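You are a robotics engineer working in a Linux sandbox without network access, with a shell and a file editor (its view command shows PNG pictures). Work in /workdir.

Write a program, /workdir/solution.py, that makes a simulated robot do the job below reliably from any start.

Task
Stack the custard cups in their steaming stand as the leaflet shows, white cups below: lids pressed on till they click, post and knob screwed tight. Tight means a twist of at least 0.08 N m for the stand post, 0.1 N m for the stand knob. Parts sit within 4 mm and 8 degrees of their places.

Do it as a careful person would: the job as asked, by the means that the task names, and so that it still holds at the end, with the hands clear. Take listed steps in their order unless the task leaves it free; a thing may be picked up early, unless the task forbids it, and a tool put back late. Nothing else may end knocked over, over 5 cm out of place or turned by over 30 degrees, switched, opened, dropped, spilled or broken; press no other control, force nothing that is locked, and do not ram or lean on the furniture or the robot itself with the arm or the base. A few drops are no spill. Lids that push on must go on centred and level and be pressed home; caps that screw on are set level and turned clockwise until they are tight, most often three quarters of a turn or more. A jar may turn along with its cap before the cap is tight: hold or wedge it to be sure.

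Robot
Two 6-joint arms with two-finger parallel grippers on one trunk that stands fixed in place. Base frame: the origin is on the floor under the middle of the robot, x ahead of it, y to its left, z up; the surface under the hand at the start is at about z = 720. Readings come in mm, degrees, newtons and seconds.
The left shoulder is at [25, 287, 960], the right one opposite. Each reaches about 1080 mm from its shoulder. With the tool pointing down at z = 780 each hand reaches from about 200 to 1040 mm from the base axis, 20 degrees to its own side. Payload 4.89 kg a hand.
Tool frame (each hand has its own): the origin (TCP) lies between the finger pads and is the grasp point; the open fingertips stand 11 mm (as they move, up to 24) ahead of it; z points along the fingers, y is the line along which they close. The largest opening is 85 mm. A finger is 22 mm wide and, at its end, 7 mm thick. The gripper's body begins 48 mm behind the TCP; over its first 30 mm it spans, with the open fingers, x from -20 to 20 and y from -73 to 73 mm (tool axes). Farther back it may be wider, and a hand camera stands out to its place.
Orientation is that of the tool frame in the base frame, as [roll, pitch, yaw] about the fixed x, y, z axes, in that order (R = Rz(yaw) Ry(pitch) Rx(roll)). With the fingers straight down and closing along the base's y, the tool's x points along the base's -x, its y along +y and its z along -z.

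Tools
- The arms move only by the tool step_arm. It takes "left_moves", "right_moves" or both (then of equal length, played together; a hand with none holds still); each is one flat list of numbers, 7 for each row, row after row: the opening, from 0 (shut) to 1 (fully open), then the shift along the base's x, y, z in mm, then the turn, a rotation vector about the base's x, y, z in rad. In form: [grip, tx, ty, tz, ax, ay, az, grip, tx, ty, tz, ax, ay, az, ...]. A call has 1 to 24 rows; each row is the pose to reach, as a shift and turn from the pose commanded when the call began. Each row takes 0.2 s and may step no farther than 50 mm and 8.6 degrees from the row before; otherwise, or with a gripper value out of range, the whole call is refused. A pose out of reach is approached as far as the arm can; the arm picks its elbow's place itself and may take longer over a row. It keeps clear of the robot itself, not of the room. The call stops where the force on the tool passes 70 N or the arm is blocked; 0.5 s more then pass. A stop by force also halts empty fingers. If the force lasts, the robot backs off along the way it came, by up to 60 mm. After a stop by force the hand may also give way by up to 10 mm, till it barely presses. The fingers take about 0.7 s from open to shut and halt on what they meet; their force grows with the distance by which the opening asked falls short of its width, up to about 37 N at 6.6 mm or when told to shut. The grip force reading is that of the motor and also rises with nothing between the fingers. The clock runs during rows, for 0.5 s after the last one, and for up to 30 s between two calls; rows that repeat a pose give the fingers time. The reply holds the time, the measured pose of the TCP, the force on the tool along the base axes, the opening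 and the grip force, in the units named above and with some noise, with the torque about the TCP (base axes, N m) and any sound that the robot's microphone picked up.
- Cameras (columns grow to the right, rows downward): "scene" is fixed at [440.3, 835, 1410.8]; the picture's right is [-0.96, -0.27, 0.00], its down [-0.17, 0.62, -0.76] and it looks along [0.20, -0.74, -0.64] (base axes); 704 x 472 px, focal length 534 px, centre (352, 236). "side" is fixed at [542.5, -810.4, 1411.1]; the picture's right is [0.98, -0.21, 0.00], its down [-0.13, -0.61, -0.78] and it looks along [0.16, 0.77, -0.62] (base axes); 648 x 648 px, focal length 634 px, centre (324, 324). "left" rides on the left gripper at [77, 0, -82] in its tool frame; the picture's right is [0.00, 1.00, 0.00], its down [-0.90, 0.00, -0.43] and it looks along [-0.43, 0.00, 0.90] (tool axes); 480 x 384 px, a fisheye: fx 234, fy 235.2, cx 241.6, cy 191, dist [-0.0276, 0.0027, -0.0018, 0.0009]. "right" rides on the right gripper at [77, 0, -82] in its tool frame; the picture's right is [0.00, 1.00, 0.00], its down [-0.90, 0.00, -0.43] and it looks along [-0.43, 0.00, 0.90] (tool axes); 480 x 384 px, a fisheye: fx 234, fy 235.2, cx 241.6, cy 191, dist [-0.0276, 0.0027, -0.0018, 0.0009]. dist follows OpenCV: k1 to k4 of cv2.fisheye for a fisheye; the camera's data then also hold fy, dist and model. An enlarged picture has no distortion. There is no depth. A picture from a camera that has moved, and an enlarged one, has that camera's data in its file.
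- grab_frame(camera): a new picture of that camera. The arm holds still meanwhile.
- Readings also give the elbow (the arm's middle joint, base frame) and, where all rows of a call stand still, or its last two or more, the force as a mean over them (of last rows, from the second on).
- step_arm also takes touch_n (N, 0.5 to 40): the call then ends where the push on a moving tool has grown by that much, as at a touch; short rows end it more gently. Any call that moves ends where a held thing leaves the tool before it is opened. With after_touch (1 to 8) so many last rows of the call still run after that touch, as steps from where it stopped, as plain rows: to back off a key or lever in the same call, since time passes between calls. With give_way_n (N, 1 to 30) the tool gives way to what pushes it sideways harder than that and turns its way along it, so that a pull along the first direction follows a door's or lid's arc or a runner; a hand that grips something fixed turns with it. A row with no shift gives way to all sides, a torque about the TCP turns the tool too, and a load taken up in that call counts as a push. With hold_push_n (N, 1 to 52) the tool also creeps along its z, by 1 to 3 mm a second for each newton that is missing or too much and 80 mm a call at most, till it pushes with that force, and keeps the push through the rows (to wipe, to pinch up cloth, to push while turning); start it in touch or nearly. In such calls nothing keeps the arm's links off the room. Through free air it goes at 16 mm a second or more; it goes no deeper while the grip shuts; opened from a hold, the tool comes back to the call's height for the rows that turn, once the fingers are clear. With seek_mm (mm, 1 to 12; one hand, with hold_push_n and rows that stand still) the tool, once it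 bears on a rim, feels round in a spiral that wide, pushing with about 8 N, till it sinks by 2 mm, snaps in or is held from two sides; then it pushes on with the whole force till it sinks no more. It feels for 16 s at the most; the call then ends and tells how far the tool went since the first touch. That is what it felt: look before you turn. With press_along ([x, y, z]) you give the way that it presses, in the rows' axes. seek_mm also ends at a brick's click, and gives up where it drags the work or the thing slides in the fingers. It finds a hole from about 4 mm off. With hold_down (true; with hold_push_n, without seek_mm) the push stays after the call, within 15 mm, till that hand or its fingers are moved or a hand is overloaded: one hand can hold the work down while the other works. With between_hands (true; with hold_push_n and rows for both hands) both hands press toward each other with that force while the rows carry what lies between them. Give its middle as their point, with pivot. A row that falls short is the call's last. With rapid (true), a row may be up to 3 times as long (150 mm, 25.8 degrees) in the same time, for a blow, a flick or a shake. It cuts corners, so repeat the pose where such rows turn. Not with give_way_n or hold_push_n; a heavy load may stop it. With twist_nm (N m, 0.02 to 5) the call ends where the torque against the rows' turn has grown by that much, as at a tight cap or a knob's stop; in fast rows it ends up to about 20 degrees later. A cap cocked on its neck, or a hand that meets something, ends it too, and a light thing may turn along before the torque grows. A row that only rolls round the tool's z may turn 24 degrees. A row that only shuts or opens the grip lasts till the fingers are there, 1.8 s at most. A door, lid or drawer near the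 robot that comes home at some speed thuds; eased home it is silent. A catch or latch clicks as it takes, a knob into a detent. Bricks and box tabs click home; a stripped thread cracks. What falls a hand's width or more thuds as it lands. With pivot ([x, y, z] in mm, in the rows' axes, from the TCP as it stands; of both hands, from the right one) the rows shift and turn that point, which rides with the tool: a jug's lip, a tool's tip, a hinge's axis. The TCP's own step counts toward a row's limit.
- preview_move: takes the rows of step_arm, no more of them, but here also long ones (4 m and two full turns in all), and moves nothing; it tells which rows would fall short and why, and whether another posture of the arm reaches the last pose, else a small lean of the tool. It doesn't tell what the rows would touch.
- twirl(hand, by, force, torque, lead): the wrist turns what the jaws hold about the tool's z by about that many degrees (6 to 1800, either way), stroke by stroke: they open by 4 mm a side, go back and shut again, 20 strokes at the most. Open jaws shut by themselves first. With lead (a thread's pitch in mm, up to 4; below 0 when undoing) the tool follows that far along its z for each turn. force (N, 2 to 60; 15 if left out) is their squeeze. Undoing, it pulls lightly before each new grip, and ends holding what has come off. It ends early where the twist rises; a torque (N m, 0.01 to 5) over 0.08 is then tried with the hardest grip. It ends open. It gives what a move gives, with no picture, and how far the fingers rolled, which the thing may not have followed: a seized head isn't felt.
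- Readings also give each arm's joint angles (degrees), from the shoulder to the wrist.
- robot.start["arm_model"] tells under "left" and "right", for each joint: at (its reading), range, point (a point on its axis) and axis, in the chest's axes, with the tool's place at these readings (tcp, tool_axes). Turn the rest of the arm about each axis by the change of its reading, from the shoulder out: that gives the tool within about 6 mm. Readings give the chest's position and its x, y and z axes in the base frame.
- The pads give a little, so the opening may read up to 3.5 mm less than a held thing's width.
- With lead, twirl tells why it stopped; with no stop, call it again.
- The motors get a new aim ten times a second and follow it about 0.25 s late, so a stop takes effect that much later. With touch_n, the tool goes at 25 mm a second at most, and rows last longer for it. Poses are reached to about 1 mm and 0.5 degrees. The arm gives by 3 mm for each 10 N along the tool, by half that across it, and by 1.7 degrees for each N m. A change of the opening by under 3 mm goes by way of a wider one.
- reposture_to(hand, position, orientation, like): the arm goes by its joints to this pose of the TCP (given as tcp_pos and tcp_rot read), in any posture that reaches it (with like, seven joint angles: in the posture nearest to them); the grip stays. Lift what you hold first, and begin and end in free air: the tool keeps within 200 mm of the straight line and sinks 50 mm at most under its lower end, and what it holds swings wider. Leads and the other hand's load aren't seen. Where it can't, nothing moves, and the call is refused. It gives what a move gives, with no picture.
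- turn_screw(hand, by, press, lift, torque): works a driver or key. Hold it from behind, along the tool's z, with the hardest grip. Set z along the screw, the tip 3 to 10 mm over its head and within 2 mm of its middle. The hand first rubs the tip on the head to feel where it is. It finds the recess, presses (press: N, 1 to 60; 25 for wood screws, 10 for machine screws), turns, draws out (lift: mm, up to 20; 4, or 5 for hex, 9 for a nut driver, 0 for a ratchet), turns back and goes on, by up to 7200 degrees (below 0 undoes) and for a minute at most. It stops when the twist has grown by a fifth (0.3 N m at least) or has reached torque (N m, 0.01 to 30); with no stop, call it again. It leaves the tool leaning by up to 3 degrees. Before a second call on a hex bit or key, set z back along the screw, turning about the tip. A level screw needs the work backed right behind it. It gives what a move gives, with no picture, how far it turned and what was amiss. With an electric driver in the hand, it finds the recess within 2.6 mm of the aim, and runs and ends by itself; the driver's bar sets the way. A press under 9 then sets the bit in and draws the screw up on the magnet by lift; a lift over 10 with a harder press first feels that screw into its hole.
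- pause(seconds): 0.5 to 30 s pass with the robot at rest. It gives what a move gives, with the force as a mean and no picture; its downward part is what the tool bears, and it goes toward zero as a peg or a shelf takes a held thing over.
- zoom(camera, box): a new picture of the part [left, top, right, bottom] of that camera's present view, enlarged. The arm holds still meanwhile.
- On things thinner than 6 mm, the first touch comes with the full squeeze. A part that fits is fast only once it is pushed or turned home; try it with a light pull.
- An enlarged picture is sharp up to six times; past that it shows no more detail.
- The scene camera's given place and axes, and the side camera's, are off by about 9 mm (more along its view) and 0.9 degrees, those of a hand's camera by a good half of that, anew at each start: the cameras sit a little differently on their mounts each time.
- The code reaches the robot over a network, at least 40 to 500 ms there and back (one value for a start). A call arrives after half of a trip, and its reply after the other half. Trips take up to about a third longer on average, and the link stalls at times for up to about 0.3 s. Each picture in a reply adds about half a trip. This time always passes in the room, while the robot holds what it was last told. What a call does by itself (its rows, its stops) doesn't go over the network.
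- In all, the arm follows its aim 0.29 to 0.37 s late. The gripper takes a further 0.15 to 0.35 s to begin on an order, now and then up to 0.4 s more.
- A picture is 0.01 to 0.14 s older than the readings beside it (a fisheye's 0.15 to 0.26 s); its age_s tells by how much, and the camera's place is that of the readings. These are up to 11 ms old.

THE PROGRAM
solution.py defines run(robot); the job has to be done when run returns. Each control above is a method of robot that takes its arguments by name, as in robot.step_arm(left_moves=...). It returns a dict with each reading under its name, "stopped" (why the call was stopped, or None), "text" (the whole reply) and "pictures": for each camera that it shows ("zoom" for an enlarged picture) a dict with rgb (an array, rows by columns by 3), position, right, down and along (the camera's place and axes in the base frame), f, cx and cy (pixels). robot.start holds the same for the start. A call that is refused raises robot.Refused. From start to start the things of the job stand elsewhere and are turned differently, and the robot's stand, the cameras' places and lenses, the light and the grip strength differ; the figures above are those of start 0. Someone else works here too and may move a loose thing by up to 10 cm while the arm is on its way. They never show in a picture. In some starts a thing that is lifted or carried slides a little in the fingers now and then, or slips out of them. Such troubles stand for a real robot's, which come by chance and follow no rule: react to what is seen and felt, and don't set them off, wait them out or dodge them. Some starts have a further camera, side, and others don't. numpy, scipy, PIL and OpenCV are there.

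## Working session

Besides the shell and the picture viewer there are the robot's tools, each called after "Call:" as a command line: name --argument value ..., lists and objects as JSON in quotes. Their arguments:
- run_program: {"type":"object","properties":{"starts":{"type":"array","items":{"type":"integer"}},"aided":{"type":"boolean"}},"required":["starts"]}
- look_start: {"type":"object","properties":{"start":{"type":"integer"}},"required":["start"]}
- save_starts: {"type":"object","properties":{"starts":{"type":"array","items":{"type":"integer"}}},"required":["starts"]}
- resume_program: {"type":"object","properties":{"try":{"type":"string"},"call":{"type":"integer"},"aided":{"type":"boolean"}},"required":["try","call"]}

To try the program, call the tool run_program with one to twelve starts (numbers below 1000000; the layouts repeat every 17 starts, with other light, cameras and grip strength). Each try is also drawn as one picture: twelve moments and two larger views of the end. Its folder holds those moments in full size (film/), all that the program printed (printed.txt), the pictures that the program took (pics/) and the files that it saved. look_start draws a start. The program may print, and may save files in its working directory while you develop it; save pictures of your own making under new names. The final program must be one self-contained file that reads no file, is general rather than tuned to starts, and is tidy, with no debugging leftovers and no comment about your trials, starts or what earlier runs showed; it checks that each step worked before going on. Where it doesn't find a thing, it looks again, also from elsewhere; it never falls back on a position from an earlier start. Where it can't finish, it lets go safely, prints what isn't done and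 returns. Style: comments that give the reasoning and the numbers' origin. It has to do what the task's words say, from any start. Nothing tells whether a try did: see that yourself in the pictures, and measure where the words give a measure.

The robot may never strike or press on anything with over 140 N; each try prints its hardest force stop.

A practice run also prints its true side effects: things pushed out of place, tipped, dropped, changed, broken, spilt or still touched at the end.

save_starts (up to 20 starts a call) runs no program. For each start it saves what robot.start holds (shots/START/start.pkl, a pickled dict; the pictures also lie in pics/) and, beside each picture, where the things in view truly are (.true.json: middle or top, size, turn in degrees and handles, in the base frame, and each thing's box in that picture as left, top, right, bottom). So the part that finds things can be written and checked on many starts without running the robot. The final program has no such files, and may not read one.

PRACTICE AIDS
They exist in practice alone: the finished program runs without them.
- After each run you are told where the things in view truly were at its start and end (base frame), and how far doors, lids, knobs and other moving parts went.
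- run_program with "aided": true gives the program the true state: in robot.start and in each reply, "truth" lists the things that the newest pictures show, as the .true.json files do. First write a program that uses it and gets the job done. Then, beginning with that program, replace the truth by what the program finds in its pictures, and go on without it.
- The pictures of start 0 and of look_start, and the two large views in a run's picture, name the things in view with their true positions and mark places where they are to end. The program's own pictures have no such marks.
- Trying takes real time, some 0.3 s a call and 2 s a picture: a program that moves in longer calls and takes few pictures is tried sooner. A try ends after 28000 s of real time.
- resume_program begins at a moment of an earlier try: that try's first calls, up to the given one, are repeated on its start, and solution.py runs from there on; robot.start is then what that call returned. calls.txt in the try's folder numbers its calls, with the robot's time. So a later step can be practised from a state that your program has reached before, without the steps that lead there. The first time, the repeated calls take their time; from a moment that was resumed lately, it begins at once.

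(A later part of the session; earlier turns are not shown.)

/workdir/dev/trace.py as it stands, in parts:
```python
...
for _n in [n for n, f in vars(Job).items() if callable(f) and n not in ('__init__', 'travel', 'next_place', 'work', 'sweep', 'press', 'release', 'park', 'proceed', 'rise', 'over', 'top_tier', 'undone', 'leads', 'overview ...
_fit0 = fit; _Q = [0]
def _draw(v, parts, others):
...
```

```bash
cd /workdir; cat dev/show.sh; dev/show.sh 017_start102 372 400 | cut -c1-190; echo; dev/show.sh 017_start110 355 372| cut -c1-190
```

```text
#!/bin/bash
# show.sh run from to : condensed trace
awk -v a=$2 -v b=$3 '$1>=a && $1<=b' /workdir/runs/$1/trace.txt | grep -v -E "${4:-step_arm|> recover|> free_hand|> lower|> sight_load|> stack_next|< take|close_in True}" | cut -c1-${5:-165}
 375 1034.9 > sight_stand left post@[829.4  52.4 744.1]t0.0y-2.2q0.30
 376 1034.9       fit 17 1 pierced foot@[830.1  52.9 728. ]t0.0y-1.7q0.26 d [0.7 0.5 0. ]
 376 1034.9       fit 7 1 tier@[831.5  52.8 800.1]t0.0y168.1q0.28 d [ 0.7 -0.1 -0. ]
 378 1038.5       fit 1 1 knob@[829.4  50.5 920.7]t0.8y96.0q0.44 d [ 1.2 -0.9 -0.7]
 378 1038.5 > seat left [830.1  52.9 874.1] 13
 381 1043.9 < lower 5.66
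 382 1046.3 < seat True
 384 1051.2 > check left knob@[830.4  52.5 879.7]t0.7y98.5q0.44 [830.1  52.9 874.1] 6
 385 1051.2       fit 1 1 knob@[831.8  52.3 879. ]t0.6y9.5q0.37 d [-0.   0.  -0.1]
 385 1051.2 > screw knob@[830.1  52.9 874.1]t0.0y9.5q0.44
 386 1055.3 > sight_stand left knob@[830.1  52.9 874.1]t0.0y9.5q0.44
 387 1055.3       fit 18 1 pierced foot@[830.2  52.6 728. ]t0.0y-1.6q0.30 d [ 0.1 -0.3  0. ]
 387 1055.3       fit 7 1 tier@[830.9  52.9 800.1]t0.0y168.3q0.22 d [-0.7  0.4 -0. ]
 390 1128.2     twirl l  {'hand': 'left', 'by': 1800, 'force': 20, 'torque': 0.17, 'lead': 1.0} [830.   52.6 913.7] F [ 0.1 -0.   0. ] T [0.01, -0.03, 0.03] o 52.2 0
 391 1194.9     twirl l  {'hand': 'left', 'by': 1800, 'force': 20, 'torque': 0.17, 'lead': 1.0} [829.7  52.8 912.9] F [ 0.2 -0.1  0.1] T [0.01, 0.04, -0.01] o 52.2 0
 392 1232.8     twirl l  {'hand': 'left', 'by': 1800, 'force': 20, 'torque': 0.17, 'lead': 1.0} [829.9  53.  912.6] F [-0.1  0.2  0.1] T [0.01, 0.01, 0.01] o 52.2 0.
 394 1236.3 > check left knob@[830.2  52.6 874.1]t0.0y9.6q0.30 [830.2  52.6 874.1] 0
 395 1236.3       fit 1 1 knob@[826.9  51.8 871.6]t8.7y-0.9q0.32 d [ 0.1 -0.6 -0.4]
 395 1236.3 !! Setback with 18 parts stacked: the knob does not sit in its place
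 397 1241.3 > hunt knob@[830.2  52.6 874.1]t0.0y9.6q0.30
 399 1244.2       seek 1 60 knob@[845.6  42.6 876.2]t48.9y11.2q0.26 d [ 6.2 -4.3 -2.8]

 355  940.2 < seat True
 357  944.5 > check right knob@[828.4  40.5 879.4]t0.3y59.8q0.33 [827.5  39.9 874.1] 6
 358  944.5       fit 1 1 knob@[828.   40.5 880. ]t0.9y13.6q0.29 d [ 0. -0.  0.]
 358  944.5 > screw knob@[827.5  39.9 874.1]t0.0y13.6q0.33
 362  959.1 > sight_stand left knob@[827.5  39.9 874.1]t0.0y13.6q0.33
 363  959.1       fit 18 1 pierced foot@[827.5  40.1 728. ]t0.0y-0.2q0.30 d [-0.1  0.2  0. ]
 363  959.1       fit 7 1 tier@[826.4  40.3 800.1]t0.0y169.4q0.32 d [-0.8 -0.3 -0. ]
 366 1031.3     twirl l  {'hand': 'left', 'by': 1800, 'force': 20, 'torque': 0.17, 'lead': 1.0} [828.3  40.3 914.6] F [ 0.2  0.1 -0.1] T [-0.01, 0.02, -0.01] o 52.2 
 367 1099.7     twirl l  {'hand': 'left', 'by': 1800, 'force': 20, 'torque': 0.17, 'lead': 1.0} [827.2  40.3 912.9] F [ 0.4 -0.2 -0. ] T [0.0, -0.02, 0.01] o 52.7 0.
 368 1138.0     twirl l  {'hand': 'left', 'by': 1800, 'force': 20, 'torque': 0.17, 'lead': 1.0} [828.3  40.3 912.6] F [ 0.   0.  -0.1] T [-0.01, -0.01, 0.02] o 53.1 
 370 1141.9 > check left knob@[827.5  40.1 874.1]t0.0y13.6q0.30 [827.5  40.1 874.1] 0
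 371 1141.9       fit 1 1 knob@[824.7  39.3 871.5]t9.8y8.3q0.32 d [-0.3 -0.6 -0.1]
 371 1141.9 !! Setback with 18 parts stacked: the knob does not sit in its place
```

```bash
cd /workdir; cat dev/mont.py; python dev/mont.py /tmp/m.jpg 3 500 runs/017_start102/v0385.jpg runs/017_start102/v0395.jpg runs/017_start102/v0399.jpg runs/017_start110/v0358.jpg runs/017_start110/v0371.jpg runs/017_start110/v0407.jpg; for r in runs/01[57]*; do grep -A3 "> check.* knob.* 0$" $r/trace.txt | grep fit | cut -c1-100 | sed "s|^|${r:5} |"; done
```

```text
import sys, cv2, numpy as np
# usage: mont.py out cols size files...
out,cols,size=sys.argv[1],int(sys.argv[2]),int(sys.argv[3]); ims=[]
for f in sys.argv[4:]:
    im=cv2.imread(f); s=size/max(im.shape[:2]); im=cv2.resize(im,None,fx=s,fy=s,interpolation=cv2.INTER_AREA if s<1 else cv2.INTER_CUBIC)
    cv2.putText(im,f.split('/')[-1][:14],(3,14),0,0.45,(0,0,255),1); ims.append(im)
h=max(i.shape[0] for i in ims); w=max(i.shape[1] for i in ims)
ims=[cv2.copyMakeBorder(i,0,h-i.shape[0],0,w-i.shape[1],0) for i in ims]
while len(ims)%cols: ims.append(np.zeros_like(ims[0]))
cv2.imwrite(out,np.vstack([np.hstack(ims[i:i+cols]) for i in range(0,len(ims),cols)]))
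015_start34  386 1057.8       fit 1 1 knob@[829.5  53.4 873.7]t2.1y8.7q0.45 d [-0.1  0.2  0.4]
015_start37  383 1028.0       fit 1 1 knob@[874.5 108.1 875. ]t2.2y-12.2q0.35 d [-0.  0.  0.]
015_start38  396 1120.2       fit 1 1 knob@[890.4 146.4 874.7]t1.1y2.5q0.44 d [ 0.6 -0.5  0. ]
015_start40  374 1082.2       fit 1 1 knob@[527.8 190.6 874.2]t2.1y-6.7q0.34 d [-0.2  0.4  0.6]
015_start44  395 1169.7       fit 1 1 knob@[898.6 206.7 874.3]t1.0y16.3q0.44 d [-0.2 -0.2  0.2]
015_start48  384 1071.5       fit 1 1 knob@[826.5  91.  874.4]t3.3y3.8q0.35 d [-0.8  0.8  0.5]
015_start53  402 1121.5       fit 1 1 knob@[849.5  67.7 874.7]t3.1y-9.3q0.45 d [-1.2  1.   0.3]
017_start102  395 1236.3       fit 1 1 knob@[826.9  51.8 871.6]t8.7y-0.9q0.32 d [ 0.1 -0.6 -0.4]
017_start102  468 1494.3       fit 1 1 knob@[827.2  52.1 871.1]t8.4y-1.8q0.31 d [ 1.  -0.4 -1.1]
017_start103  392 1129.3       fit 1 1 knob@[824.  140.4 875.5]t6.2y10.7q0.37 d [0.2 0.5 0.1]
017_start105  358 1044.6       fit 1 1 knob@[874.6 107.9 874.5]t1.7y-15.5q0.42 d [-0.3  0.   0.7]
017_start106  376 1182.9       fit 1 1 knob@[891.2 150.2 874.1]t1.3y-10.7q0.43 d [-0.2  0.3 -0.1]
017_start107  414 1208.2       fit 1 1 knob@[876.3 141.1 874.1]t1.1y13.9q0.40 d [-1.  -0.5  0.4]
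017_start108  377 1180.7       fit 1 1 knob@[528.4 190.3 874.6]t0.9y-20.1q0.45 d [ 0.1  0.2 -0.1]
017_start109  409 1101.2       fit 1 1 knob@[911.7 168.8 874.2]t1.3y-21.5q0.45 d [-0.5 -0.   0.3]
017_start110  371 1141.9       fit 1 1 knob@[824.7  39.3 871.5]t9.8y8.3q0.32 d [-0.3 -0.6 -0.1]
017_start110  407 1262.4       fit 1 1 knob@[824.8  42.3 874.9]t7.7y1.4q0.31 d [-0.2 -0.3  0. ]
017_start110  465 1473.2       fit 1 1 knob@[823.8  40.1 872. ]t11.0y-5.6q0.31 d [ 0.2 -1.2 -1.3]
017_start110  518 1665.3       fit 1 1 knob@[826.9  39.4 872.2]t3.8y-5.0q0.34 d [ 1.8 -1.1  0.9]
017_start111  367 1025.4       fit 1 1 knob@[902.5 214.1 874.5]t1.8y-27.5q0.42 d [ 0.4 -0.4  0.2]
```

View /tmp/m.jpg

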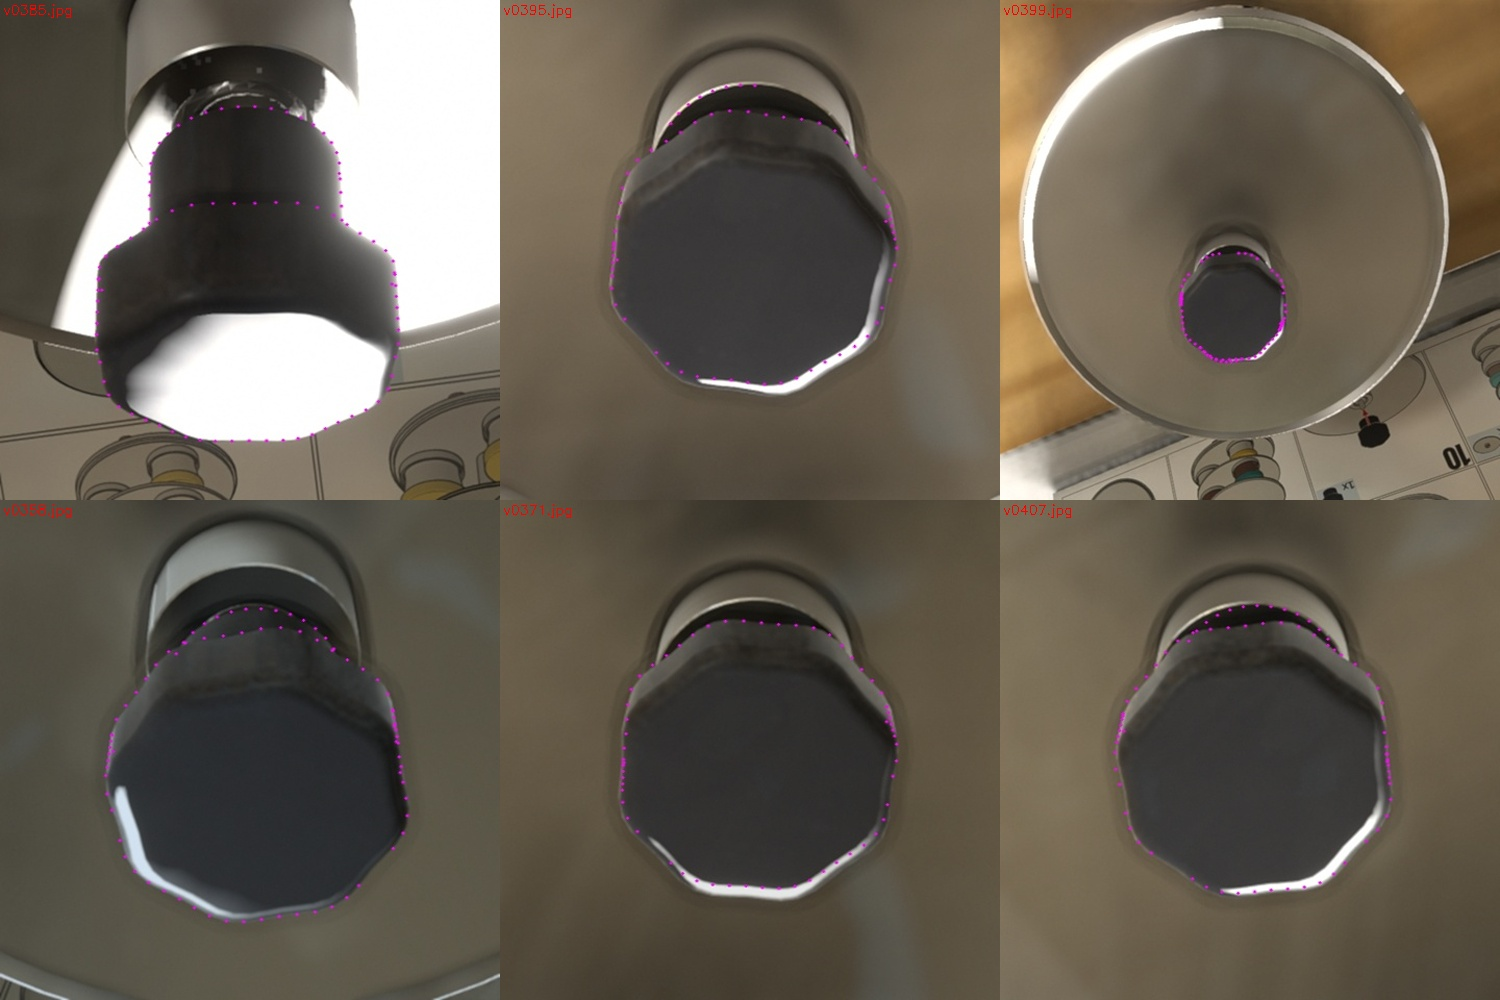

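```bash
cd /workdir; dev/show.sh 017_start113 168 180 | cut -c1-150; dev/show.sh 017_start113 178 226 | grep -E "seek|check|fit 1 1|!!|plan" | cut -c1-150; echo; dev/show.sh 017_start113 420 441 | cut -c1-150; grep -o "knob@[^k]*q0..." runs/017_start113/trace.txt | head -2; python dev/mont.py /tmp/m.jpg 4 400 runs/017_start113/v0{178,182,199,221,430,432,436,440}.jpg
```

```text
 169  435.0 > sight_stand left white cup@[799.2 195.1 748.1]t0.0y-0.0q0.27
 170  435.0       fit 7 1 pierced foot@[777.8 240.1 728. ]t0.0y0.1q0.32 d [-0.1  0.2 -0. ]
 170  435.0       fit 5 1 tier@[778.1 240.3 744.1]t0.0y176.3q0.30 d [-0. -0.  0.]
 170  435.0       fit 1 1 white cup@[798.4 194.7 748.1]t0.0y-0.4q0.28 d [-0.4 -0.5  0. ]
 171  435.0       fit 1 1 yellow lid@[798.1 195.2 826.5]t0.1y0.0q0.49 d [ 0.1 -0.1  0.2]
 171  435.0 > seat left [798.4 194.7 782.1] 8
 174  439.4 < lower 2.94
 175  441.3 < seat True
 177  445.2 > check left yellow lid@[799.7 194.1 783.6]t0.4y-0.4q0.49 [798.4 194.7 782.1] 0
 178  445.2       fit 1 1 lid@[800.2 194.  786.1]t6.0y-0.2q0.44 d [ 1.9 -0.7  4. ]
 178  445.2 !! Setback with 7 parts stacked: the yellow lid does not sit in its place
 180  448.8 > hunt yellow lid@[799.7 194.1 783.6]t0.4y-0.4q0.49
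 178  445.2       fit 1 1 lid@[800.2 194.  786.1]t6.0y-0.2q0.44 d [ 1.9 -0.7  4. ]
 178  445.2 !! Setback with 7 parts stacked: the yellow lid does not sit in its place
 182  451.1       seek 1 60 lid@[800.  193.9 785.9]t6.9y0.2q0.33 d [-0.1  0.3  2.2]
 182  451.1 > close_in plan(left,yellow lid@[800.  193.9 785.9]t6.9y0.2q0.33,-5,330,2.0)
 184  454.9       seek 1 20 lid@[800.3 194.  786.1]t8.4y-0.9q0.32 d [ 0.  -0.1  0.2]
 186  457.4       fit 1 1 lid@[800.  193.9 786.1]t6.4y-1.0q0.47 d [-0.2 -0.1  0.1]
 186  457.4       seek 2 4 lid@[800.1 193.8 786. ]t6.5y0.2q0.37 d [ 0.  -0.1  0. ]
 187  460.4 > grip plan(left,yellow lid@[800.  193.9 786.1]t6.4y-1.0q0.33,-5,-29,2.0)
 191  467.6       fit 1 1 white cup@[798.  194.9 748.1]t0.0y-0.0q0.27 d [-0.5 -0.1  0. ]
 192  467.6       fit 1 1 yellow lid@[799.5 196.6 826.3]t0.5y-0.5q0.46 d [ 0.5 -0.2  0.1]
 198  477.9 > check left yellow lid@[799.  195.  783.5]t0.4y0.0q0.46 [798.  194.9 782.1] 0
 199  477.9       fit 1 1 lid@[799.4 194.4 785.8]t12.0y0.6q0.44 d [ 1.4 -0.5  3.7]
 199  477.9 !! Setback with 7 parts stacked: the yellow lid does not sit in its place
 203  483.9       seek 1 60 lid@[798.8 194.7 785.6]t8.0y0.3q0.36 d [-0.7  0.2  2. ]
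 203  483.9 > close_in plan(left,yellow lid@[798.8 194.7 785.6]t8.0y0.3q0.36,-5,320,2.2)
 205  488.0       seek 1 20 lid@[799.5 194.6 785.8]t11.6y1.5q0.27 d [ 0.1 -0.3  0.1]
 207  490.9       fit 1 1 lid@[799.2 194.6 785.9]t9.7y1.4q0.45 d [-0.2  0.   0.1]
 207  490.9       seek 2 4 lid@[799.3 194.6 785.8]t10.2y1.4q0.36 d [0.1 0.1 0. ]
 208  493.9 > grip plan(left,yellow lid@[799.2 194.6 785.9]t9.7y1.4q0.36,-5,-41,2.2)
 212  502.2       fit 1 1 white cup@[797.9 194.9 748.1]t0.0y0.0q0.28 d [-0.2 -0.   0. ]
 213  502.2       fit 1 1 yellow lid@[800.1 195.8 825. ]t2.1y10.1q0.45 d [ 2.5 -1.7  0.6]
 220  513.5 > check left yellow lid@[799.  194.2 784.1]t0.0y10.0q0.45 [797.9 194.9 782.1] 0
 221  513.5       fit 1 1 lid@[799.8 193.  785.7]t10.2y0.5q0.44 d [ 1.9 -1.9  3.6]
 221  513.5 !! Setback with 7 parts stacked: the yellow lid does not sit in its place
 225  519.5       seek 1 60 lid@[799.5 193.3 786.3]t6.7y10.2q0.34 d [ 0.2 -0.4  2.1]
 225  519.5 > close_in plan(left,yellow lid@[799.5 193.3 786.3]t6.7y10.2q0.34,-5,310,1.8)

 420  911.2       fit 1 1 cover@[776.5 239.9 921.2]t1.1y-44.4q0.42 d [-0.  -0.   0.1]
 420  911.2 > seat left [778.5 239.7 856.1] 31.00
 423  915.6 < lower 14.52
 425  924.6 < lower -1.88
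 425  924.6 < seat True
 427  928.0 > check left cover@[779.5 240.  854.2]t0.1y-44.9q0.42 [778.5 239.7 856.1] 0
 428  928.0       fit 1 1 cover@[778.7 239.9 856. ]t0.6y174.9q0.40 d [ 0.2  0.2 -0.1]
 428  928.0 > take [knob@[956. -92. 728.]t0.0y0.0q0.00] [778.5 239.7 874.1] 38
 428  928.0 > close_in plan(right,knob@[956. -92. 728.]t0.0y0.0q0.00,30,50,6.2)
 432  942.5       seek 1 20 knob@[984.4 -86.9 735.4]t22.1y1.9q0.16 d [23.4  3.   6.4]
 432  942.5 !! Setback with 17 parts stacked: the knob is not where it was seen
 434  948.9 > hunt knob@[956. -92. 728.]t0.0y0.0q0.00
 436  951.6       seek 1 60 knob@[1003.2  -79.9  724.3]t31.7y26.5q0.45 d [39.6 11.3 -5.9]
 436  951.6 > take [knob@[1003.2  -79.9  724.3]t31.7y26.5q0.45] [778.5 239.7 874.1] 38
 436  951.6 !! Setback with 17 parts stacked: no arm can bring the knob to its place
 438  961.2 > hunt knob@[1003.2  -79.9  724.3]t31.7y26.5q0.45
 440  963.3       seek 1 60 knob@[1002.5  -80.   724.1]t31.2y26.2q0.44 d [-0.6 -0.2 -0.1]
 440  963.3 > take [knob@[1002.5  -80.   724.1]t31.2y26.2q0.44] [778.5 239.7 874.1] 38
 440  963.3 !! Setback with 17 parts stacked: no arm can bring the knob to its place
knob@[956. -92. 728.]t0.0y0.0q0.00,yellow lid@[536.9 225.6 726.7]t0.7y-0.0q0.43
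knob@[956. -92. 728.]t0.0y0.0q0.00,yellow lid@[544.  232.5 728. ]t0.0y0.0q0.43[ WARN:0@0.017] global loadsave.cpp:275 findDecoder imread_('runs/017_start113/v0430.jpg'): can't open/read file: check file path/integrity
Traceback (most recent call last):
  File "/workdir/dev/mont.py", line 5, in <module>
    im=cv2.imread(f); s=size/max(im.shape[:2]); im=cv2.resize(im,None,fx=s,fy=s,interpolation=cv2.INTER_AREA if s<1 else cv2.INTER_CUBIC)
                                 ^^^^^^^^
AttributeError: 'NoneType' object has no attribute 'shape'
```

```bash
cd /workdir; python dev/mont.py /tmp/m.jpg 4 400 runs/017_start113/v0{170,178,199,221,432,436,440}.jpg runs/017_start113/pics/006_zoom.png; ls runs/017_start113/pics | head -8; awk '$1>=172 && $1<=177 || $1>=193 && $1<=197 || $1>=214 && $1<=219|| $1>=236 && $1<=246' runs/017_start113/trace.txt | grep -v TEXT | cut -c1-200; grep "< survey" runs/017_start113/trace.txt | cut -c1-1200
```

```text
000_left.json
000_left.png
000_right.json
000_right.png
000_scene.json
000_scene.png
000_side.json
000_side.png
 172  436.9     step_arm l 2r g52  [798.3 194.7 817.2] F [0.2 0.  0.3] T [-0.01, 0.02, 0.01] o 59.8 18.3  
 172  436.9 > lower left [798.4 194.7 782.1]
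 173  438.3     step_arm l 2r g52 {'touch_n': 4} [799.5 193.7 808. ] F [ 0.5 -0.4  0.5] T [-0.01, 0.01, 0.04] o 59.8 18.2 stopped in row 2 (left hand): TOUCH 
 174  439.4     step_arm l 2r g52 {'touch_n': 4} [799.6 193.7 806.9] F [ 0.5 -0.3  1.3] T [0.0, 0.0, -0.01] o 59.8 17.9 stopped in row 2 (left hand): TOUCH 
 174  439.4 < lower 2.94
 175  441.3     step_arm l 6r g52 {'hold_push_n': 12} [800.4 193.5 805.5] F [-0.4  0.1  9.3] T [0.06, -0.02, 0.02] o 59.8 18.2  
 175  441.3 < seat True
 176  443.5     step_arm l 3r g76  [800.1 193.4 804.8] F [ 0.2 -0.1  0.4] T [0.02, 0.0, 0.0] o 75.7 0.1  
 177  445.2     step_arm l 5r g76  [800.1 194.6 862.1] F [ 0.4 -1.1  0.8] T [-0.01, -0.01, 0.02] o 75.7 0.1  
 177  445.2 > check left yellow lid@[799.7 194.1 783.6]t0.4y-0.4q0.49 [798.4 194.7 782.1] 0
 193  469.4     step_arm l 2r g52  [799.  196.2 818.1] F [-0.4  0.3  0.1] T [0.01, 0.05, 0.0] o 59.8 17.9  
 193  469.4 > lower left [798.  194.9 782.1]
 194  470.9     step_arm l 2r g52 {'touch_n': 4} [798.8 194.7 808.2] F [-0.3  0.   0.1] T [-0.01, -0.01, 0.0] o 59.8 17.8 stopped in row 2 (left hand): TOUCH 
 195  472.0     step_arm l 2r g52 {'touch_n': 4} [799.2 194.6 807.1] F [ 0.1  1.  -0.2] T [-0.01, 0.0, -0.01] o 59.8 18.3 stopped in row 2 (left hand): TOUCH 
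 195  472.0 < lower 3.41
 196  473.9     step_arm l 6r g52 {'hold_push_n': 12} [799.9 194.3 805.1] F [-1.   0.3  9.6] T [0.0, 0.03, 0.01] o 59.8 18.9  
 196  473.9 < seat True
 197  476.2     step_arm l 3r g76  [799.9 194.3 804.6] F [0.1 0.  0.5] T [0.01, -0.02, 0.01] o 76.1 0.0  
 214  504.1     step_arm l 2r g52  [798.1 195.1 814.9] F [-0.1  0.1 -0.2] T [0.0, 0.01, 0.0] o 58.9 13.9  
 214  504.1 > lower left [797.9 194.9 782.1]
 215  505.4     step_arm l 2r g52 {'touch_n': 4} [798.7 195.  810.1] F [ 0.1 -0.2  0.6] T [-0.04, -0.04, 0.0] o 58.9 13.5 stopped in row 1 (left hand): TOUCH 
 216  506.6     step_arm l 2r g52 {'touch_n': 4} [797.9 194.9 807.3] F [ 0.9  0.9 -0.7] T [-0.02, -0.02, 0.04] o 58.9 13.4 stopped in row 2 (left hand): TOUCH 
 217  507.7     step_arm l 2r g52 {'touch_n': 4} [798.  194.6 807. ] F [-0.1  0.3  1.2] T [-0.01, -0.02, -0.01] o 58.9 13.4 stopped in row 2 (left hand): TOUCH 
 217  507.7 < lower 3.14
 218  509.6     step_arm l 6r g52 {'hold_push_n': 12} [798.8 194.  805.9] F [-1.5 -0.5 10.5] T [-0.02, 0.06, -0.03] o 58.9 14.0  
 218  509.6 < seat True
 219  511.8     step_arm l 3r g76  [798.8 193.9 805.1] F [-0.1  0.   0.5] T [0.01, -0.01, 0.01] o 76.0 0.0  
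 236  539.4     step_arm l 2r g52  [797.7 194.7 817.2] F [-0.5  0.6 -0.5] T [-0.04, -0.01, 0.02] o 59.2 17.7  
 236  539.4 > lower left [798.  194.8 782.1]
 237  540.8     step_arm l 2r g52 {'touch_n': 4} [799.4 194.1 808.6] F [ 0.3 -0.4 -0.3] T [0.01, -0.01, -0.01] o 59.2 17.0 stopped in row 2 (left hand): TOUCH 
 238  541.9     step_arm l 2r g52 {'touch_n': 4} [799.5 194.2 807.1] F [ 1.  -0.4  0.6] T [-0.01, 0.03, -0.01] o 59.2 13.6 stopped in row 2 (left hand): TOUCH 
 239  543.1     step_arm l 2r g52 {'touch_n': 4} [799.2 194.2 806.4] F [ 1.2 -0.3  1.1] T [-0.03, -0.01, -0.02] o 59.2 13.7 stopped in row 2 (left hand): TOUCH 
 239  543.1 < lower 1.74
 240  545.0     step_arm l 6r g52 {'hold_push_n': 12} [800.  193.5 803.7] F [-0.5 -0.5  8.8] T [0.02, 0.09, -0.01] o 58.7 13.5  
 240  545.0 < seat True
 241  547.4     step_arm l 3r g76  [800.  193.4 803.5] F [0.2 0.2 0.3] T [-0.03, 0.02, 0.03] o 76.1 0.0  
 242  549.1     step_arm l 5r g76  [798.5 192.7 860.4] F [-0.8 -0.2  0.2] T [0.0, -0.02, -0.01] o 76.1 0.0  
 242  549.1 > check left yellow lid@[799.4 193.7 781.1]t0.1y10.0q0.46 [798.  194.8 782.1] 0
 243  549.1       fit 1 1 lid@[800.6 193.1 783.2]t1.2y0.0q0.46 d [ 2.7 -1.7  1.1]
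 243  549.1 > press_lid yellow lid@[798.  194.8 782.1]t0.0y0.0q0.46
 244  552.3     step_arm l 10r g0  [799.8 196.9 847.2] F [ 0.2 -0.8  0.1] T [-0.03, -0.03, 0.0] o 0.1 16.9  
 245  554.6     step_arm l 3r g0 {'touch_n': 4} [799.  195.9 818.4] F [0.  0.2 0.8] T [0.03, -0.03, -0.03] o 0.1 13.4 stopped in row 3 (left hand): TOUCH {'heard': 'snap'}
 246  556.5     step_arm l 6r g0 {'hold_push_n': 25} [799.2 195.7 818.1] F [-5.5  1.1 20.4] T [0.08, 0.22, 0.03] o 0.1 12.9  
  23   59.7 < survey [pierced foot@[770.8 232.7 728. ]t0.0y-0.0q0.40,tier@[775.2  24.1 727.8]t0.2y-60.1q0.39,tier@[788.3 455.7 725.9]t0.9y-58.3q0.34,cover@[635.8 674.2 725.8]t4.5y0.0q0.28,yellow lid@[562.2 316.5 722.9]t10.0y0.7q0.48,teal lid@[505.7 124.2 727. ]t1.3y0.0q0.46,yellow lid@[563.7 410.  727.2]t12.9y-0.7q0.39,teal lid@[ 512.1 -164.6  726.4]t1.1y-0.0q0.46,teal lid@[603.1 -84.9 728.2]t1.5y0.0q0.43,brown cup@[ 608.5 -191.9  725.9]t3.1y0.1q0.44,brown cup@[ 714.5 -230.   727. ]t0.1y-0.1q0.40,white cup@[649.6 315.5 726.6]t8.3y0.3q0.36,white cup@[637.2 223.2 724.9]t13.4y-0.3q0.36,brown cup@[616.8 120.1 727.6]t0.7y0.0q0.33,white cup@[648.4 411.5 726.7]t3.9y-0.1q0.31,post@[ 811.7 -137.   728.5]t0.2y-0.0q0.42,knob@[956. -92. 728.]t0.0y0.0q0.00,yellow lid@[536.9 225.6 726.7]t0.7y-0.0q0.43]
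```

View /tmp/m.jpg

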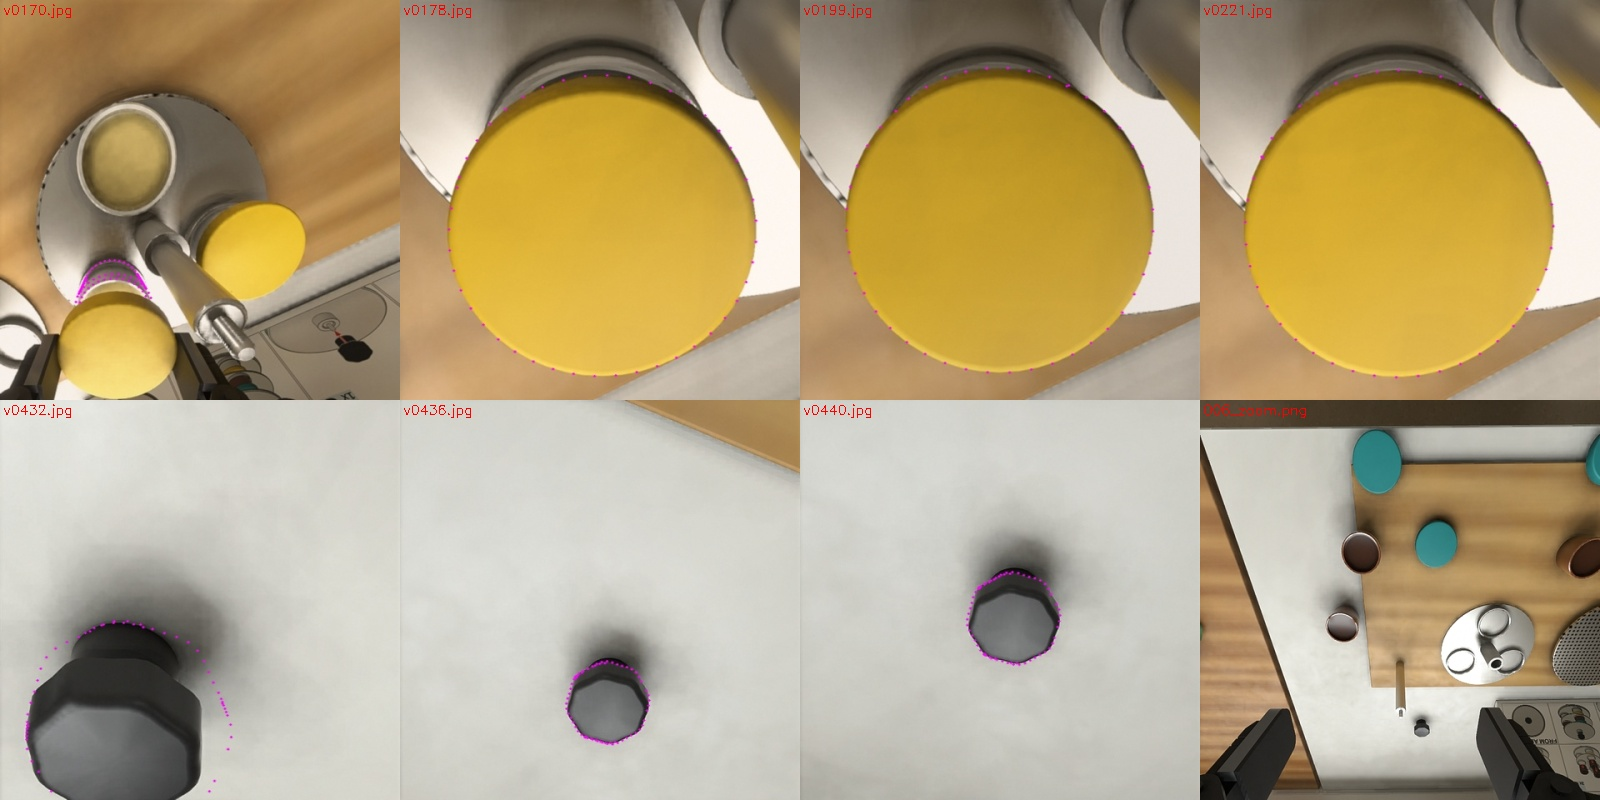

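```bash
cd /workdir; grep "< survey" runs/017_start104/trace.txt | tr ',' '\n' | grep lid; dev/show.sh 017_start104 226 270 | cut -c1-150; echo; dev/show.sh 017_start112 39 98 | cut -c1-170
```

```text
yellow lid@[645.1  73.7 729.6]t7.7y0.5q0.47
teal lid@[664.3 -84.2 727.4]t2.0y0.0q0.46
yellow lid@[ 640.4 -196.8  731.5]t2.5y-0.0q0.42
teal lid@[ 657.3 -304.1  729.2]t2.6y-0.0q0.42
teal lid@[ 764.7 -410.   724.4]t6.1y0.4q0.44
yellow lid@[732.3 111.2 724.6]t2.9y-0.0q0.42
 226  627.2 < seat True
 228  631.2 > check left yellow lid@[884.  108.6 781.2]t0.3y58.7q0.48 [883.2 107.8 782.1] 0
 229  631.2       fit 1 1 lid@[883.4 108.6 782. ]t1.1y-1.2q0.45 d [ 0.1  0.8 -0.1]
 229  631.2 > take [yellow lid@[658.6  71.5 730.2]t7.1y0.6q0.41,yellow lid@[735.5 117.5 730. ]t7.5y0.0q0.17] [869.5  18.6 782.1] 33
 229  631.2 > close_in plan(left,yellow lid@[735.5 117.5 730. ]t7.5y0.0q0.17,5,350,3.0)
 231  635.9       seek 1 20 lid@[737.3  95.5 747.6]t32.1y0.0q0.09 d [  5.2 -21.9  16.9]
 231  635.9 !! Setback with 7 parts stacked: the yellow lid is not where it was seen
 233  640.4 > hunt yellow lid@[735.5 117.5 730. ]t7.5y0.0q0.17
 235  642.6       seek 1 60 lid@[762.3  80.9 785.9]t37.6y-6.2q0.15 d [ 30.5 -35.7  54.9]
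 248  675.7       seek 1 60 lid@[834.7 127.1 747. ]t12.1y-0.4q0.13 d [ 21.9 -29.6  18.9]
 250  679.3       seek 1 60 lid@[760.4  80.5 791.2]t38.9y-5.4q0.15 d [ 25.5 -32.3  62. ]
 252  683.6       seek 1 60 lid@[984.7 201.6 749.5]t31.8y0.2q0.13 d [ 39.4 -42.   20.8]
 254  687.9       seek 1 60 lid@[768.4  71.9 799.3]t9.5y-0.3q0.14 d [25.6  5.5 71.2]
 256  691.5       seek 1 60 lid@[878.1 107.3 793.3]t26.5y-0.9q0.13 d [-23.   41.7  48.7]
 258  694.9       seek 1 60 lid@[786.5  87.2 801.9]t40.6y-7.7q0.15 d [-41.  -26.7  56.5]
 260  698.4       seek 1 60 lid@[855.1  38.6 815.5]t41.3y6.0q0.14 d [32.1 11.8 70.1]
 265  713.5       seek 1 60 lid@[852.3 -90.5 745.6]t48.4y5.7q0.14 d [ 27.8 -46.1  15.8]
 267  718.2       seek 1 60 lid@[ 934.1 -357.3  745.7]t37.9y-7.1q0.10 d [-7.7 -1.9 16.6]
 269  721.7       seek 1 60 lid@[ 925.6 -194.7  727.8]t12.7y0.6q0.16 d [-15.4  56.7  -0.3]
 269  721.7 !! Setback with 7 parts stacked: the yellow lid was not found

  40  102.7       fit 1 1 lid@[680.4  19.3 718.6]t12.2y1.2q0.39 d [-1.3  3.3 -9.2]
  40  102.7       fit 1 1 lid@[676.2  20.7 728.3]t0.3y0.0q0.43 d [-5.5  4.8  0.5]
  40  102.7       fit 1 1 lid@[664.6  18.4 722.6]t10.0y0.9q0.41 d [-17.1   2.4  -5.2]
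  40  102.7       fit 1 1 lid@[665.1  19.9 723.8]t3.5y0.6q0.41 d [-16.6   4.   -4. ]
  40  102.7       fit 1 1 lid@[680.3  11.5 724.8]t0.9y-0.0q0.42 d [-1.5 -4.5 -3. ]
  40  102.7       fit 1 1 lid@[680.7  11.6 725. ]t0.9y0.0q0.41 d [-1.  -4.3 -2.8]
  40  102.7       fit 1 1 lid@[676.3  20.7 723.8]t0.4y-0.0q0.41 d [-5.4  4.5 -4.2]
  40  102.7       fit 1 1 lid@[676.3  20.8 728.2]t0.4y-0.0q0.42 d [-5.4  4.6  0.2]
  40  102.7       fit 1 1 lid@[665.5  18.4 723.5]t0.5y0.0q0.41 d [-16.2   2.1  -4.5]
  40  102.7       fit 1 1 lid@[665.4  19.6 724.7]t0.5y0.0q0.42 d [-16.4   3.4  -3.3]
  40  102.7       fit 1 1 lid@[680.2  11.4 724.8]t0.7y0.0q0.42 d [-1.5 -4.8 -3.2]
  40  102.7       fit 1 1 lid@[680.6  11.6 725.1]t0.4y-0.0q0.41 d [-1.1 -4.6 -2.9]
  40  102.7       fit 1 1 lid@[680.4  19.3 718.6]t12.2y1.2q0.39 d [-0.  0.  0.]
  40  102.7       fit 1 1 lid@[692.7  30.2 716.3]t10.6y1.0q0.24 d [12.3 10.9 -2.3]
  40  102.7       fit 1 1 lid@[664.4  18.9 722.5]t12.4y1.3q0.41 d [-16.   -0.4   3.9]
  40  102.7       fit 1 1 lid@[664.7  21.1 721.7]t11.9y1.3q0.33 d [-15.7   1.8   3.1]
  40  102.7       fit 1 1 lid@[683.1   9.8 722.9]t11.5y0.9q0.35 d [ 2.7 -9.5  4.3]
  40  102.7       fit 1 1 lid@[685.2  12.5 720.7]t11.6y0.8q0.37 d [ 4.7 -6.8  2.1]
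  40  102.7       fit 1 1 lid@[676.2  20.7 724. ]t0.5y0.0q0.41 d [ 0.   0.  -4.3]
  40  102.7       fit 1 1 lid@[676.2  20.7 728.3]t0.3y0.0q0.43 d [0. 0. 0.]
  40  102.7       fit 1 1 lid@[665.5  18.3 723. ]t1.5y0.0q0.41 d [-10.7  -2.4  -5.3]
  40  102.7       fit 1 1 lid@[665.5  19.3 725.3]t1.4y0.0q0.41 d [-10.7  -1.5  -3. ]
  40  102.7       fit 1 1 lid@[680.3  11.3 724.6]t0.2y0.0q0.42 d [ 4.1 -9.4 -3.7]
  40  102.7       fit 1 1 lid@[680.8  11.7 724.8]t0.2y0.0q0.41 d [ 4.6 -9.  -3.5]
  40  102.7       fit 1 1 lid@[681.9  18.7 715.4]t10.8y0.9q0.37 d [17.3  0.3 -7.3]
  40  102.7       fit 1 1 lid@[682.2  25.8 726.6]t10.7y0.7q0.28 d [17.6  7.4  4. ]
  40  102.7       fit 1 1 lid@[664.6  18.4 722.7]t10.1y0.9q0.41 d [-0.  -0.   0.1]
  40  102.7       fit 1 1 lid@[665.   20.1 723.3]t8.3y1.1q0.36 d [0.4 1.7 0.7]
  40  102.7       fit 1 1 lid@[677.7  14.2 731.2]t10.4y0.8q0.25 d [13.1 -4.2  8.5]
  40  102.7       fit 1 1 lid@[684.3  12.3 722.3]t10.3y0.7q0.36 d [19.7 -6.1 -0.4]
  40  102.7       fit 1 1 lid@[675.6  20.9 724.9]t2.6y0.6q0.41 d [10.5  0.9  1.2]
  40  102.7       fit 1 1 lid@[674.7  19.6 729.9]t1.7y0.6q0.39 d [ 9.5 -0.3  6.1]
  40  102.7       fit 1 1 lid@[665.4  18.3 722. ]t3.4y0.6q0.41 d [ 0.2 -1.6 -1.7]
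  40  102.7       fit 1 1 lid@[665.1  19.8 724. ]t2.9y0.6q0.41 d [ 0.  -0.2  0.3]
  40  102.7       fit 1 1 lid@[680.   11.5 725.2]t2.4y0.6q0.41 d [14.8 -8.4  1.4]
  40  102.7       fit 1 1 lid@[680.2  11.5 725.8]t2.5y0.5q0.40 d [15.  -8.4  2. ]
  40  102.7       fit 1 1 lid@[676.3  20.7 723.7]t0.4y-0.0q0.41 d [-4.   9.2 -1.1]
  40  102.7       fit 1 1 lid@[676.3  20.8 728.2]t0.5y-0.0q0.43 d [-3.9  9.4  3.4]
  40  102.7       fit 1 1 lid@[665.7  18.6 721.9]t1.2y-0.0q0.41 d [-14.5   7.1  -2.9]
  40  102.7       fit 1 1 lid@[665.4  19.6 724.7]t0.5y-0.0q0.42 d [-14.9   8.1  -0.1]
  40  102.7       fit 1 1 lid@[680.3  11.5 724.8]t0.9y-0.0q0.42 d [0. 0. 0.]
  40  102.7       fit 1 1 lid@[680.8  11.8 724.7]t0.6y-0.0q0.41 d [ 0.6  0.3 -0.1]
  40  102.7       fit 1 1 lid@[676.4  20.5 723.5]t1.9y0.0q0.41 d [-4.4  8.8 -1.5]
  40  102.7       fit 1 1 lid@[676.1  20.7 728.3]t0.4y0.0q0.43 d [-4.6  9.1  3.3]
  40  102.7       fit 1 1 lid@[665.5  18.3 723.5]t0.8y0.0q0.41 d [-15.3   6.6  -1.5]
  40  102.7       fit 1 1 lid@[665.4  19.4 725. ]t0.5y0.0q0.42 d [-15.3   7.8   0. ]
  40  102.7       fit 1 1 lid@[680.4  11.3 724.5]t0.3y0.0q0.42 d [-0.4 -0.3 -0.5]
  40  102.7       fit 1 1 lid@[680.7  11.6 725. ]t0.9y0.0q0.41 d [0. 0. 0.]
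  40  102.7       fit 1 6 teal lid@[671.1  11.9 728. ]t0.2y0.0q0.41 d [-0.  0.  0.]
  40  102.7       fit 1 1 lid@[671.2  11.9 728. ]t0.2y0.0q0.41 d [ 0.1 -0.1 -0.1]
  40  102.7       fit 1 1 lid@[671.3  12.  727.8]t0.2y0.0q0.43 d [ 0.2  0.  -0.3]
  40  102.7       fit 1 1 lid@[671.1  11.9 727.9]t0.3y0.0q0.41 d [ 0.  -0.1 -0.1]
  40  102.7       fit 1 1 lid@[671.   12.2 727.9]t0.2y0.0q0.41 d [-0.1  0.2 -0.2]
  40  102.7       fit 1 1 lid@[671.   11.9 727.9]t0.2y0.0q0.42 d [-0.1 -0.1 -0.2]
  40  102.7       fit 1 1 lid@[671.3  12.1 727.9]t0.2y0.0q0.41 d [ 0.2  0.1 -0.1]
  40  102.7       fit 1 6 teal lid@[671.1  11.9 728.1]t0.2y0.0q0.41 d [-0. -0. -0.]
  40  102.7       fit 1 1 lid@[671.1  11.9 727.9]t0.2y0.0q0.41 d [ 0.1 -0.  -0.1]
  40  102.7       fit 1 1 lid@[671.3  12.  727.8]t0.2y0.0q0.43 d [ 0.2  0.1 -0.3]
  40  102.7       fit 1 1 lid@[671.1  11.9 728. ]t0.3y0.0q0.41 d [-0.  -0.1 -0. ]
  40  102.7       fit 1 1 lid@[670.9  12.2 727.8]t0.2y0.0q0.41 d [-0.2  0.3 -0.3]
  40  102.7       fit 1 1 lid@[671.1  11.9 727.9]t0.2y0.0q0.42 d [-0.  -0.  -0.2]
  40  102.7       fit 1 1 lid@[671.3  12.  727.9]t0.2y0.0q0.41 d [ 0.2  0.1 -0.1]
  40  102.7 < calibrate [ 7.3 -3.6 -3.4]
  40  102.7 > chart
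  40  102.7 < chart [pierced foot@[928.1 189.9 728. ]t0.0y0.0q0.41,tier@[932.2 397.4 728. ]t0.0y60.1q0.33,tier@[933.3 -17.9 728. ]t0.0y-59.8q0.36,cover@[746.1 589.1 
  40  102.7 > draw_foot_near
  40  102.7 > close_in plan(left,pierced foot@[928.1 189.9 728. ]t0.0y0.0q0.41,0,350,1.4)
  45  122.2       seek 1 20 foot@[927.8 190.1 729.6]t0.2y0.0q0.41 d [-0.3  0.2  1.6]
  45  122.2       fit 1 1 pierced foot@[927.8 190.1 728. ]t0.0y0.0q0.37 d [-0.  0.  0.]
  47  124.5       fit 1 1 foot@[925.8 190.  727.1]t0.4y-0.0q0.11 d [-2.  -0.1 -0.9]
  47  124.5       seek 2 4 foot@[927.7 190.1 729.5]t0.3y0.0q0.17 d [-0.2  0.   1.5]
  47  124.5 !! Setback with 1 parts stacked: the pierced foot is not where it was seen
  49  128.7 > prepare
  52  137.0 > survey
  63  162.0 < survey [pierced foot@[899.3 237.6 729.3]t0.1y-0.0q0.42,tier@[933.  -17.9 727.7]t0.7y-59.7q0.36,tier@[932.3 397.9 728.9]t0.6y-59.8q0.36,cover@[746.  589
  63  162.0 > chart
  63  162.0 < chart [pierced foot@[900.7 236.5 728. ]t0.0y0.0q0.36,tier@[932.9 -17.8 728. ]t0.0y-59.6q0.36,tier@[932.4 397.3 728. ]t0.0y-60.1q0.32,cover@[746.  589.1
  63  162.0 > draw_foot_near
  63  162.0 > take [post@[ 967.3 -179.8  728. ]t0.0y0.0q0.36] [900.7 236.5 744.1] 37
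  63  162.0 > close_in plan(right,post@[ 967.3 -179.8  728. ]t0.0y0.0q0.36,50,10,11.9)
  67  188.8       seek 1 20 post@[ 968.6 -180.   727.4]t0.1y0.0q0.32 d [ 1.2 -0.2 -0.6]
  67  188.8       fit 1 1 post@[ 967.9 -180.1  728. ]t0.0y0.0q0.35 d [-0.7 -0.1  0. ]
  69  191.6       fit 1 1 post@[ 968.  -180.   728.1]t0.5y-0.0q0.36 d [0.1 0.1 0.1]
  69  191.6       seek 2 4 post@[ 968.3 -180.   727.9]t0.3y-0.0q0.27 d [ 0.  -0.  -0.1]
  69  191.6       fit 1 2 post@[ 967.9 -180.1  728. ]t0.0y-0.0q0.36 d [-0.1 -0.2  0. ]
  70  196.1 > grip plan(right,post@[ 967.9 -180.1  728. ]t0.0y-0.0q0.36,50,10,11.9)
  74  206.7 > sight_stand right pierced foot@[900.7 236.5 728. ]t0.0y0.0q0.36
  75  206.7       fit 1 1 pierced foot@[900.3 237.2 728. ]t0.0y0.0q0.30 d [-0.4  0.8  0. ]
  76  206.7       fit 1 1 post@[906.7 242.8 791.1]t4.0y29.9q0.10 d [ 6.1  6.1 -0. ]
  76  206.7 !! Setback with 1 parts stacked: the post is not in the fingers as it was
  78  213.7 > set_down right
  81  219.6 > hunt post@[ 969.2 -179.2  756. ]t0.1y-0.1q0.10
  83  223.2       seek 1 60 post@[1016.3 -189.2  735.2]t89.9y28.6q0.31 d [ 12.6  52.8 -92.1]
  97  257.7       seek 1 60 post@[1016.  -189.   735.6]t89.4y28.7q0.32 d [ -8.7   9.5 -63.1]
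  97  257.7 > take [post@[1016.  -189.   735.6]t89.4y28.7q0.32] [900.3 237.2 744.1] 37
  97  257.7 !! Setback with 1 parts stacked: no arm can bring the post to its place
```

```bash
cd /workdir; sed -i 's/^_fit0 = fit; _Q = \[0\]/_fit0 = fit; _Q = [0]\n_he0 = hand_eye\ndef hand_eye(views, lid):\n    _Q[0] = 1; r = _he0(views, lid); _Q[0] = 0; _log("      hand_eye", r, _short(lid))\n    for v in views: _draw(v, [lid], [])\n    return r/' dev/trace.py; grep "< survey\|< chart" runs/017_start104/trace.txt | tr ',' '\n' | grep "white\|yellow"; awk '$1>=70 && $1<=81' runs/017_start112/trace.txt | grep step_arm | cut -c1-170; grep -E "hand_eye|< calib|!!" runs/017_start103/trace.txt; awk '$1==24' runs/017_start103/trace.txt | tail -8 | cut -c1-120;  python dev/mont.py /tmp/m.jpg 4 400 runs/017_start112/v00{69,75,76,83}.jpg runs/017_start104/pics/00[4-7]_zoom.png
```

```text
yellow lid@[645.1  73.7 729.6]t7.7y0.5q0.47
yellow lid@[ 640.4 -196.8  731.5]t2.5y-0.0q0.42
yellow lid@[732.3 111.2 724.6]t2.9y-0.0q0.42
white cup@[728.8 209.7 732.7]t2.0y0.0q0.37
white cup@[744.8  22.6 730.5]t2.9y0.0q0.35
yellow lid@[658.6  71.5 730.2]t7.1y0.6q0.41
yellow lid@[ 638.6 -197.7  730.4]t4.9y0.0q0.41
yellow lid@[735.5 117.5 730. ]t7.5y0.0q0.17
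white cup@[740.1 204.6 728. ]t0.0y-0.1q0.35
white cup@[741.9  19.4 730. ]t3.1y0.0q0.34
  70  196.1     step_arm r 6r g32 {'touch_n': 4} [ 960.1 -181.4  847.2] F [0.9 0.1 0.2] T [-0.01, 0.01, 0.04] o 32.3 0.0  
  71  198.0     step_arm r 4r g8  [ 960.6 -181.8  847.3] F [-0.2  0.2 -0.1] T [0.01, 0.03, 0.02] o 15.5 39.5  
  72  200.4     step_arm r 5r g8  [ 960.5 -182.   876. ] F [-0.7  0.2 -1.1] T [0.02, 0.11, 0.0] o 15.5 26.2  
  73  203.7     step_arm r 11r g8  [930.8  -4.2 925.5] F [ 0.7 -0.6 -1.8] T [-0.03, 0.06, 0.02] o 15.5 25.3  
  74  206.7     step_arm r 11r g8  [894.7 231.5 910.4] F [ 0.2 -0.9 -1.4] T [-0.01, 0.04, -0.01] o 16.2 26.1  
  77  209.0     step_arm r 5r g8  [894.6 231.  940.6] F [ 0.6 -0.4 -0.4] T [-0.03, 0.0, 0.0] o 16.2 26.0  
  78  213.7     step_arm r 19r g8  [ 961.4 -180.6  907.8] F [-0.6 -0.2 -1.9] T [0.02, -0.01, -0.02] o 16.2 25.8  
  79  216.1     step_arm r 5r g8 {'touch_n': 4} [ 962.  -180.5  875.3] F [1.2 0.7 1.2] T [-0.04, -0.05, -0.01] o 16.2 25.8 stopped in row 3 (right hand): TOUCH 
  80  217.8     step_arm r 3r g32  [ 961.9 -180.5  875.3] F [-0.1  0.1  0.3] T [-0.02, 0.02, 0.01] o 32.2 0.0  
  81  219.6     step_arm r 5r g32  [ 961.6 -181.2  925.2] F [-0.7 -0.6 -0.3] T [0.0, 0.02, 0.01] o 32.2 0.2  
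  24   69.2 !! Setback with 1 parts stacked: the yellow lid did not stay where it was seen
  52  144.1 < calibrate [-1.5 -4.6  1.9]
  67  178.6 < calibrate [-5.7 -3.   4.9]
 393 1134.6 !! stacked 18 cpu 134
  24   69.2       fit 1 1 lid@[599.2  85.5 717.8]t0.8y0.1q0.34 d [ 3.   4.3 -0.9]
  24   69.2       fit 1 1 lid@[595.8  80.9 720.2]t0.9y0.1q0.39 d [-0.3 -0.3  1.6]
  24   69.2       fit 1 1 lid@[594.   82.  717.7]t0.9y0.1q0.04 d [-2.1  0.8 -1. ]
  24   69.2       fit 1 1 lid@[595.2  79.7 719.2]t0.8y0.1q0.06 d [-0.9 -1.5  0.6]
  24   69.2       fit 1 1 lid@[594.8  81.1 718.3]t0.9y0.1q0.08 d [-1.3 -0.1 -0.4]
  24   69.2 !! Setback with 1 parts stacked: the yellow lid did not stay where it was seen
  24   69.2 > recover
  24   69.2 > free_hand
```

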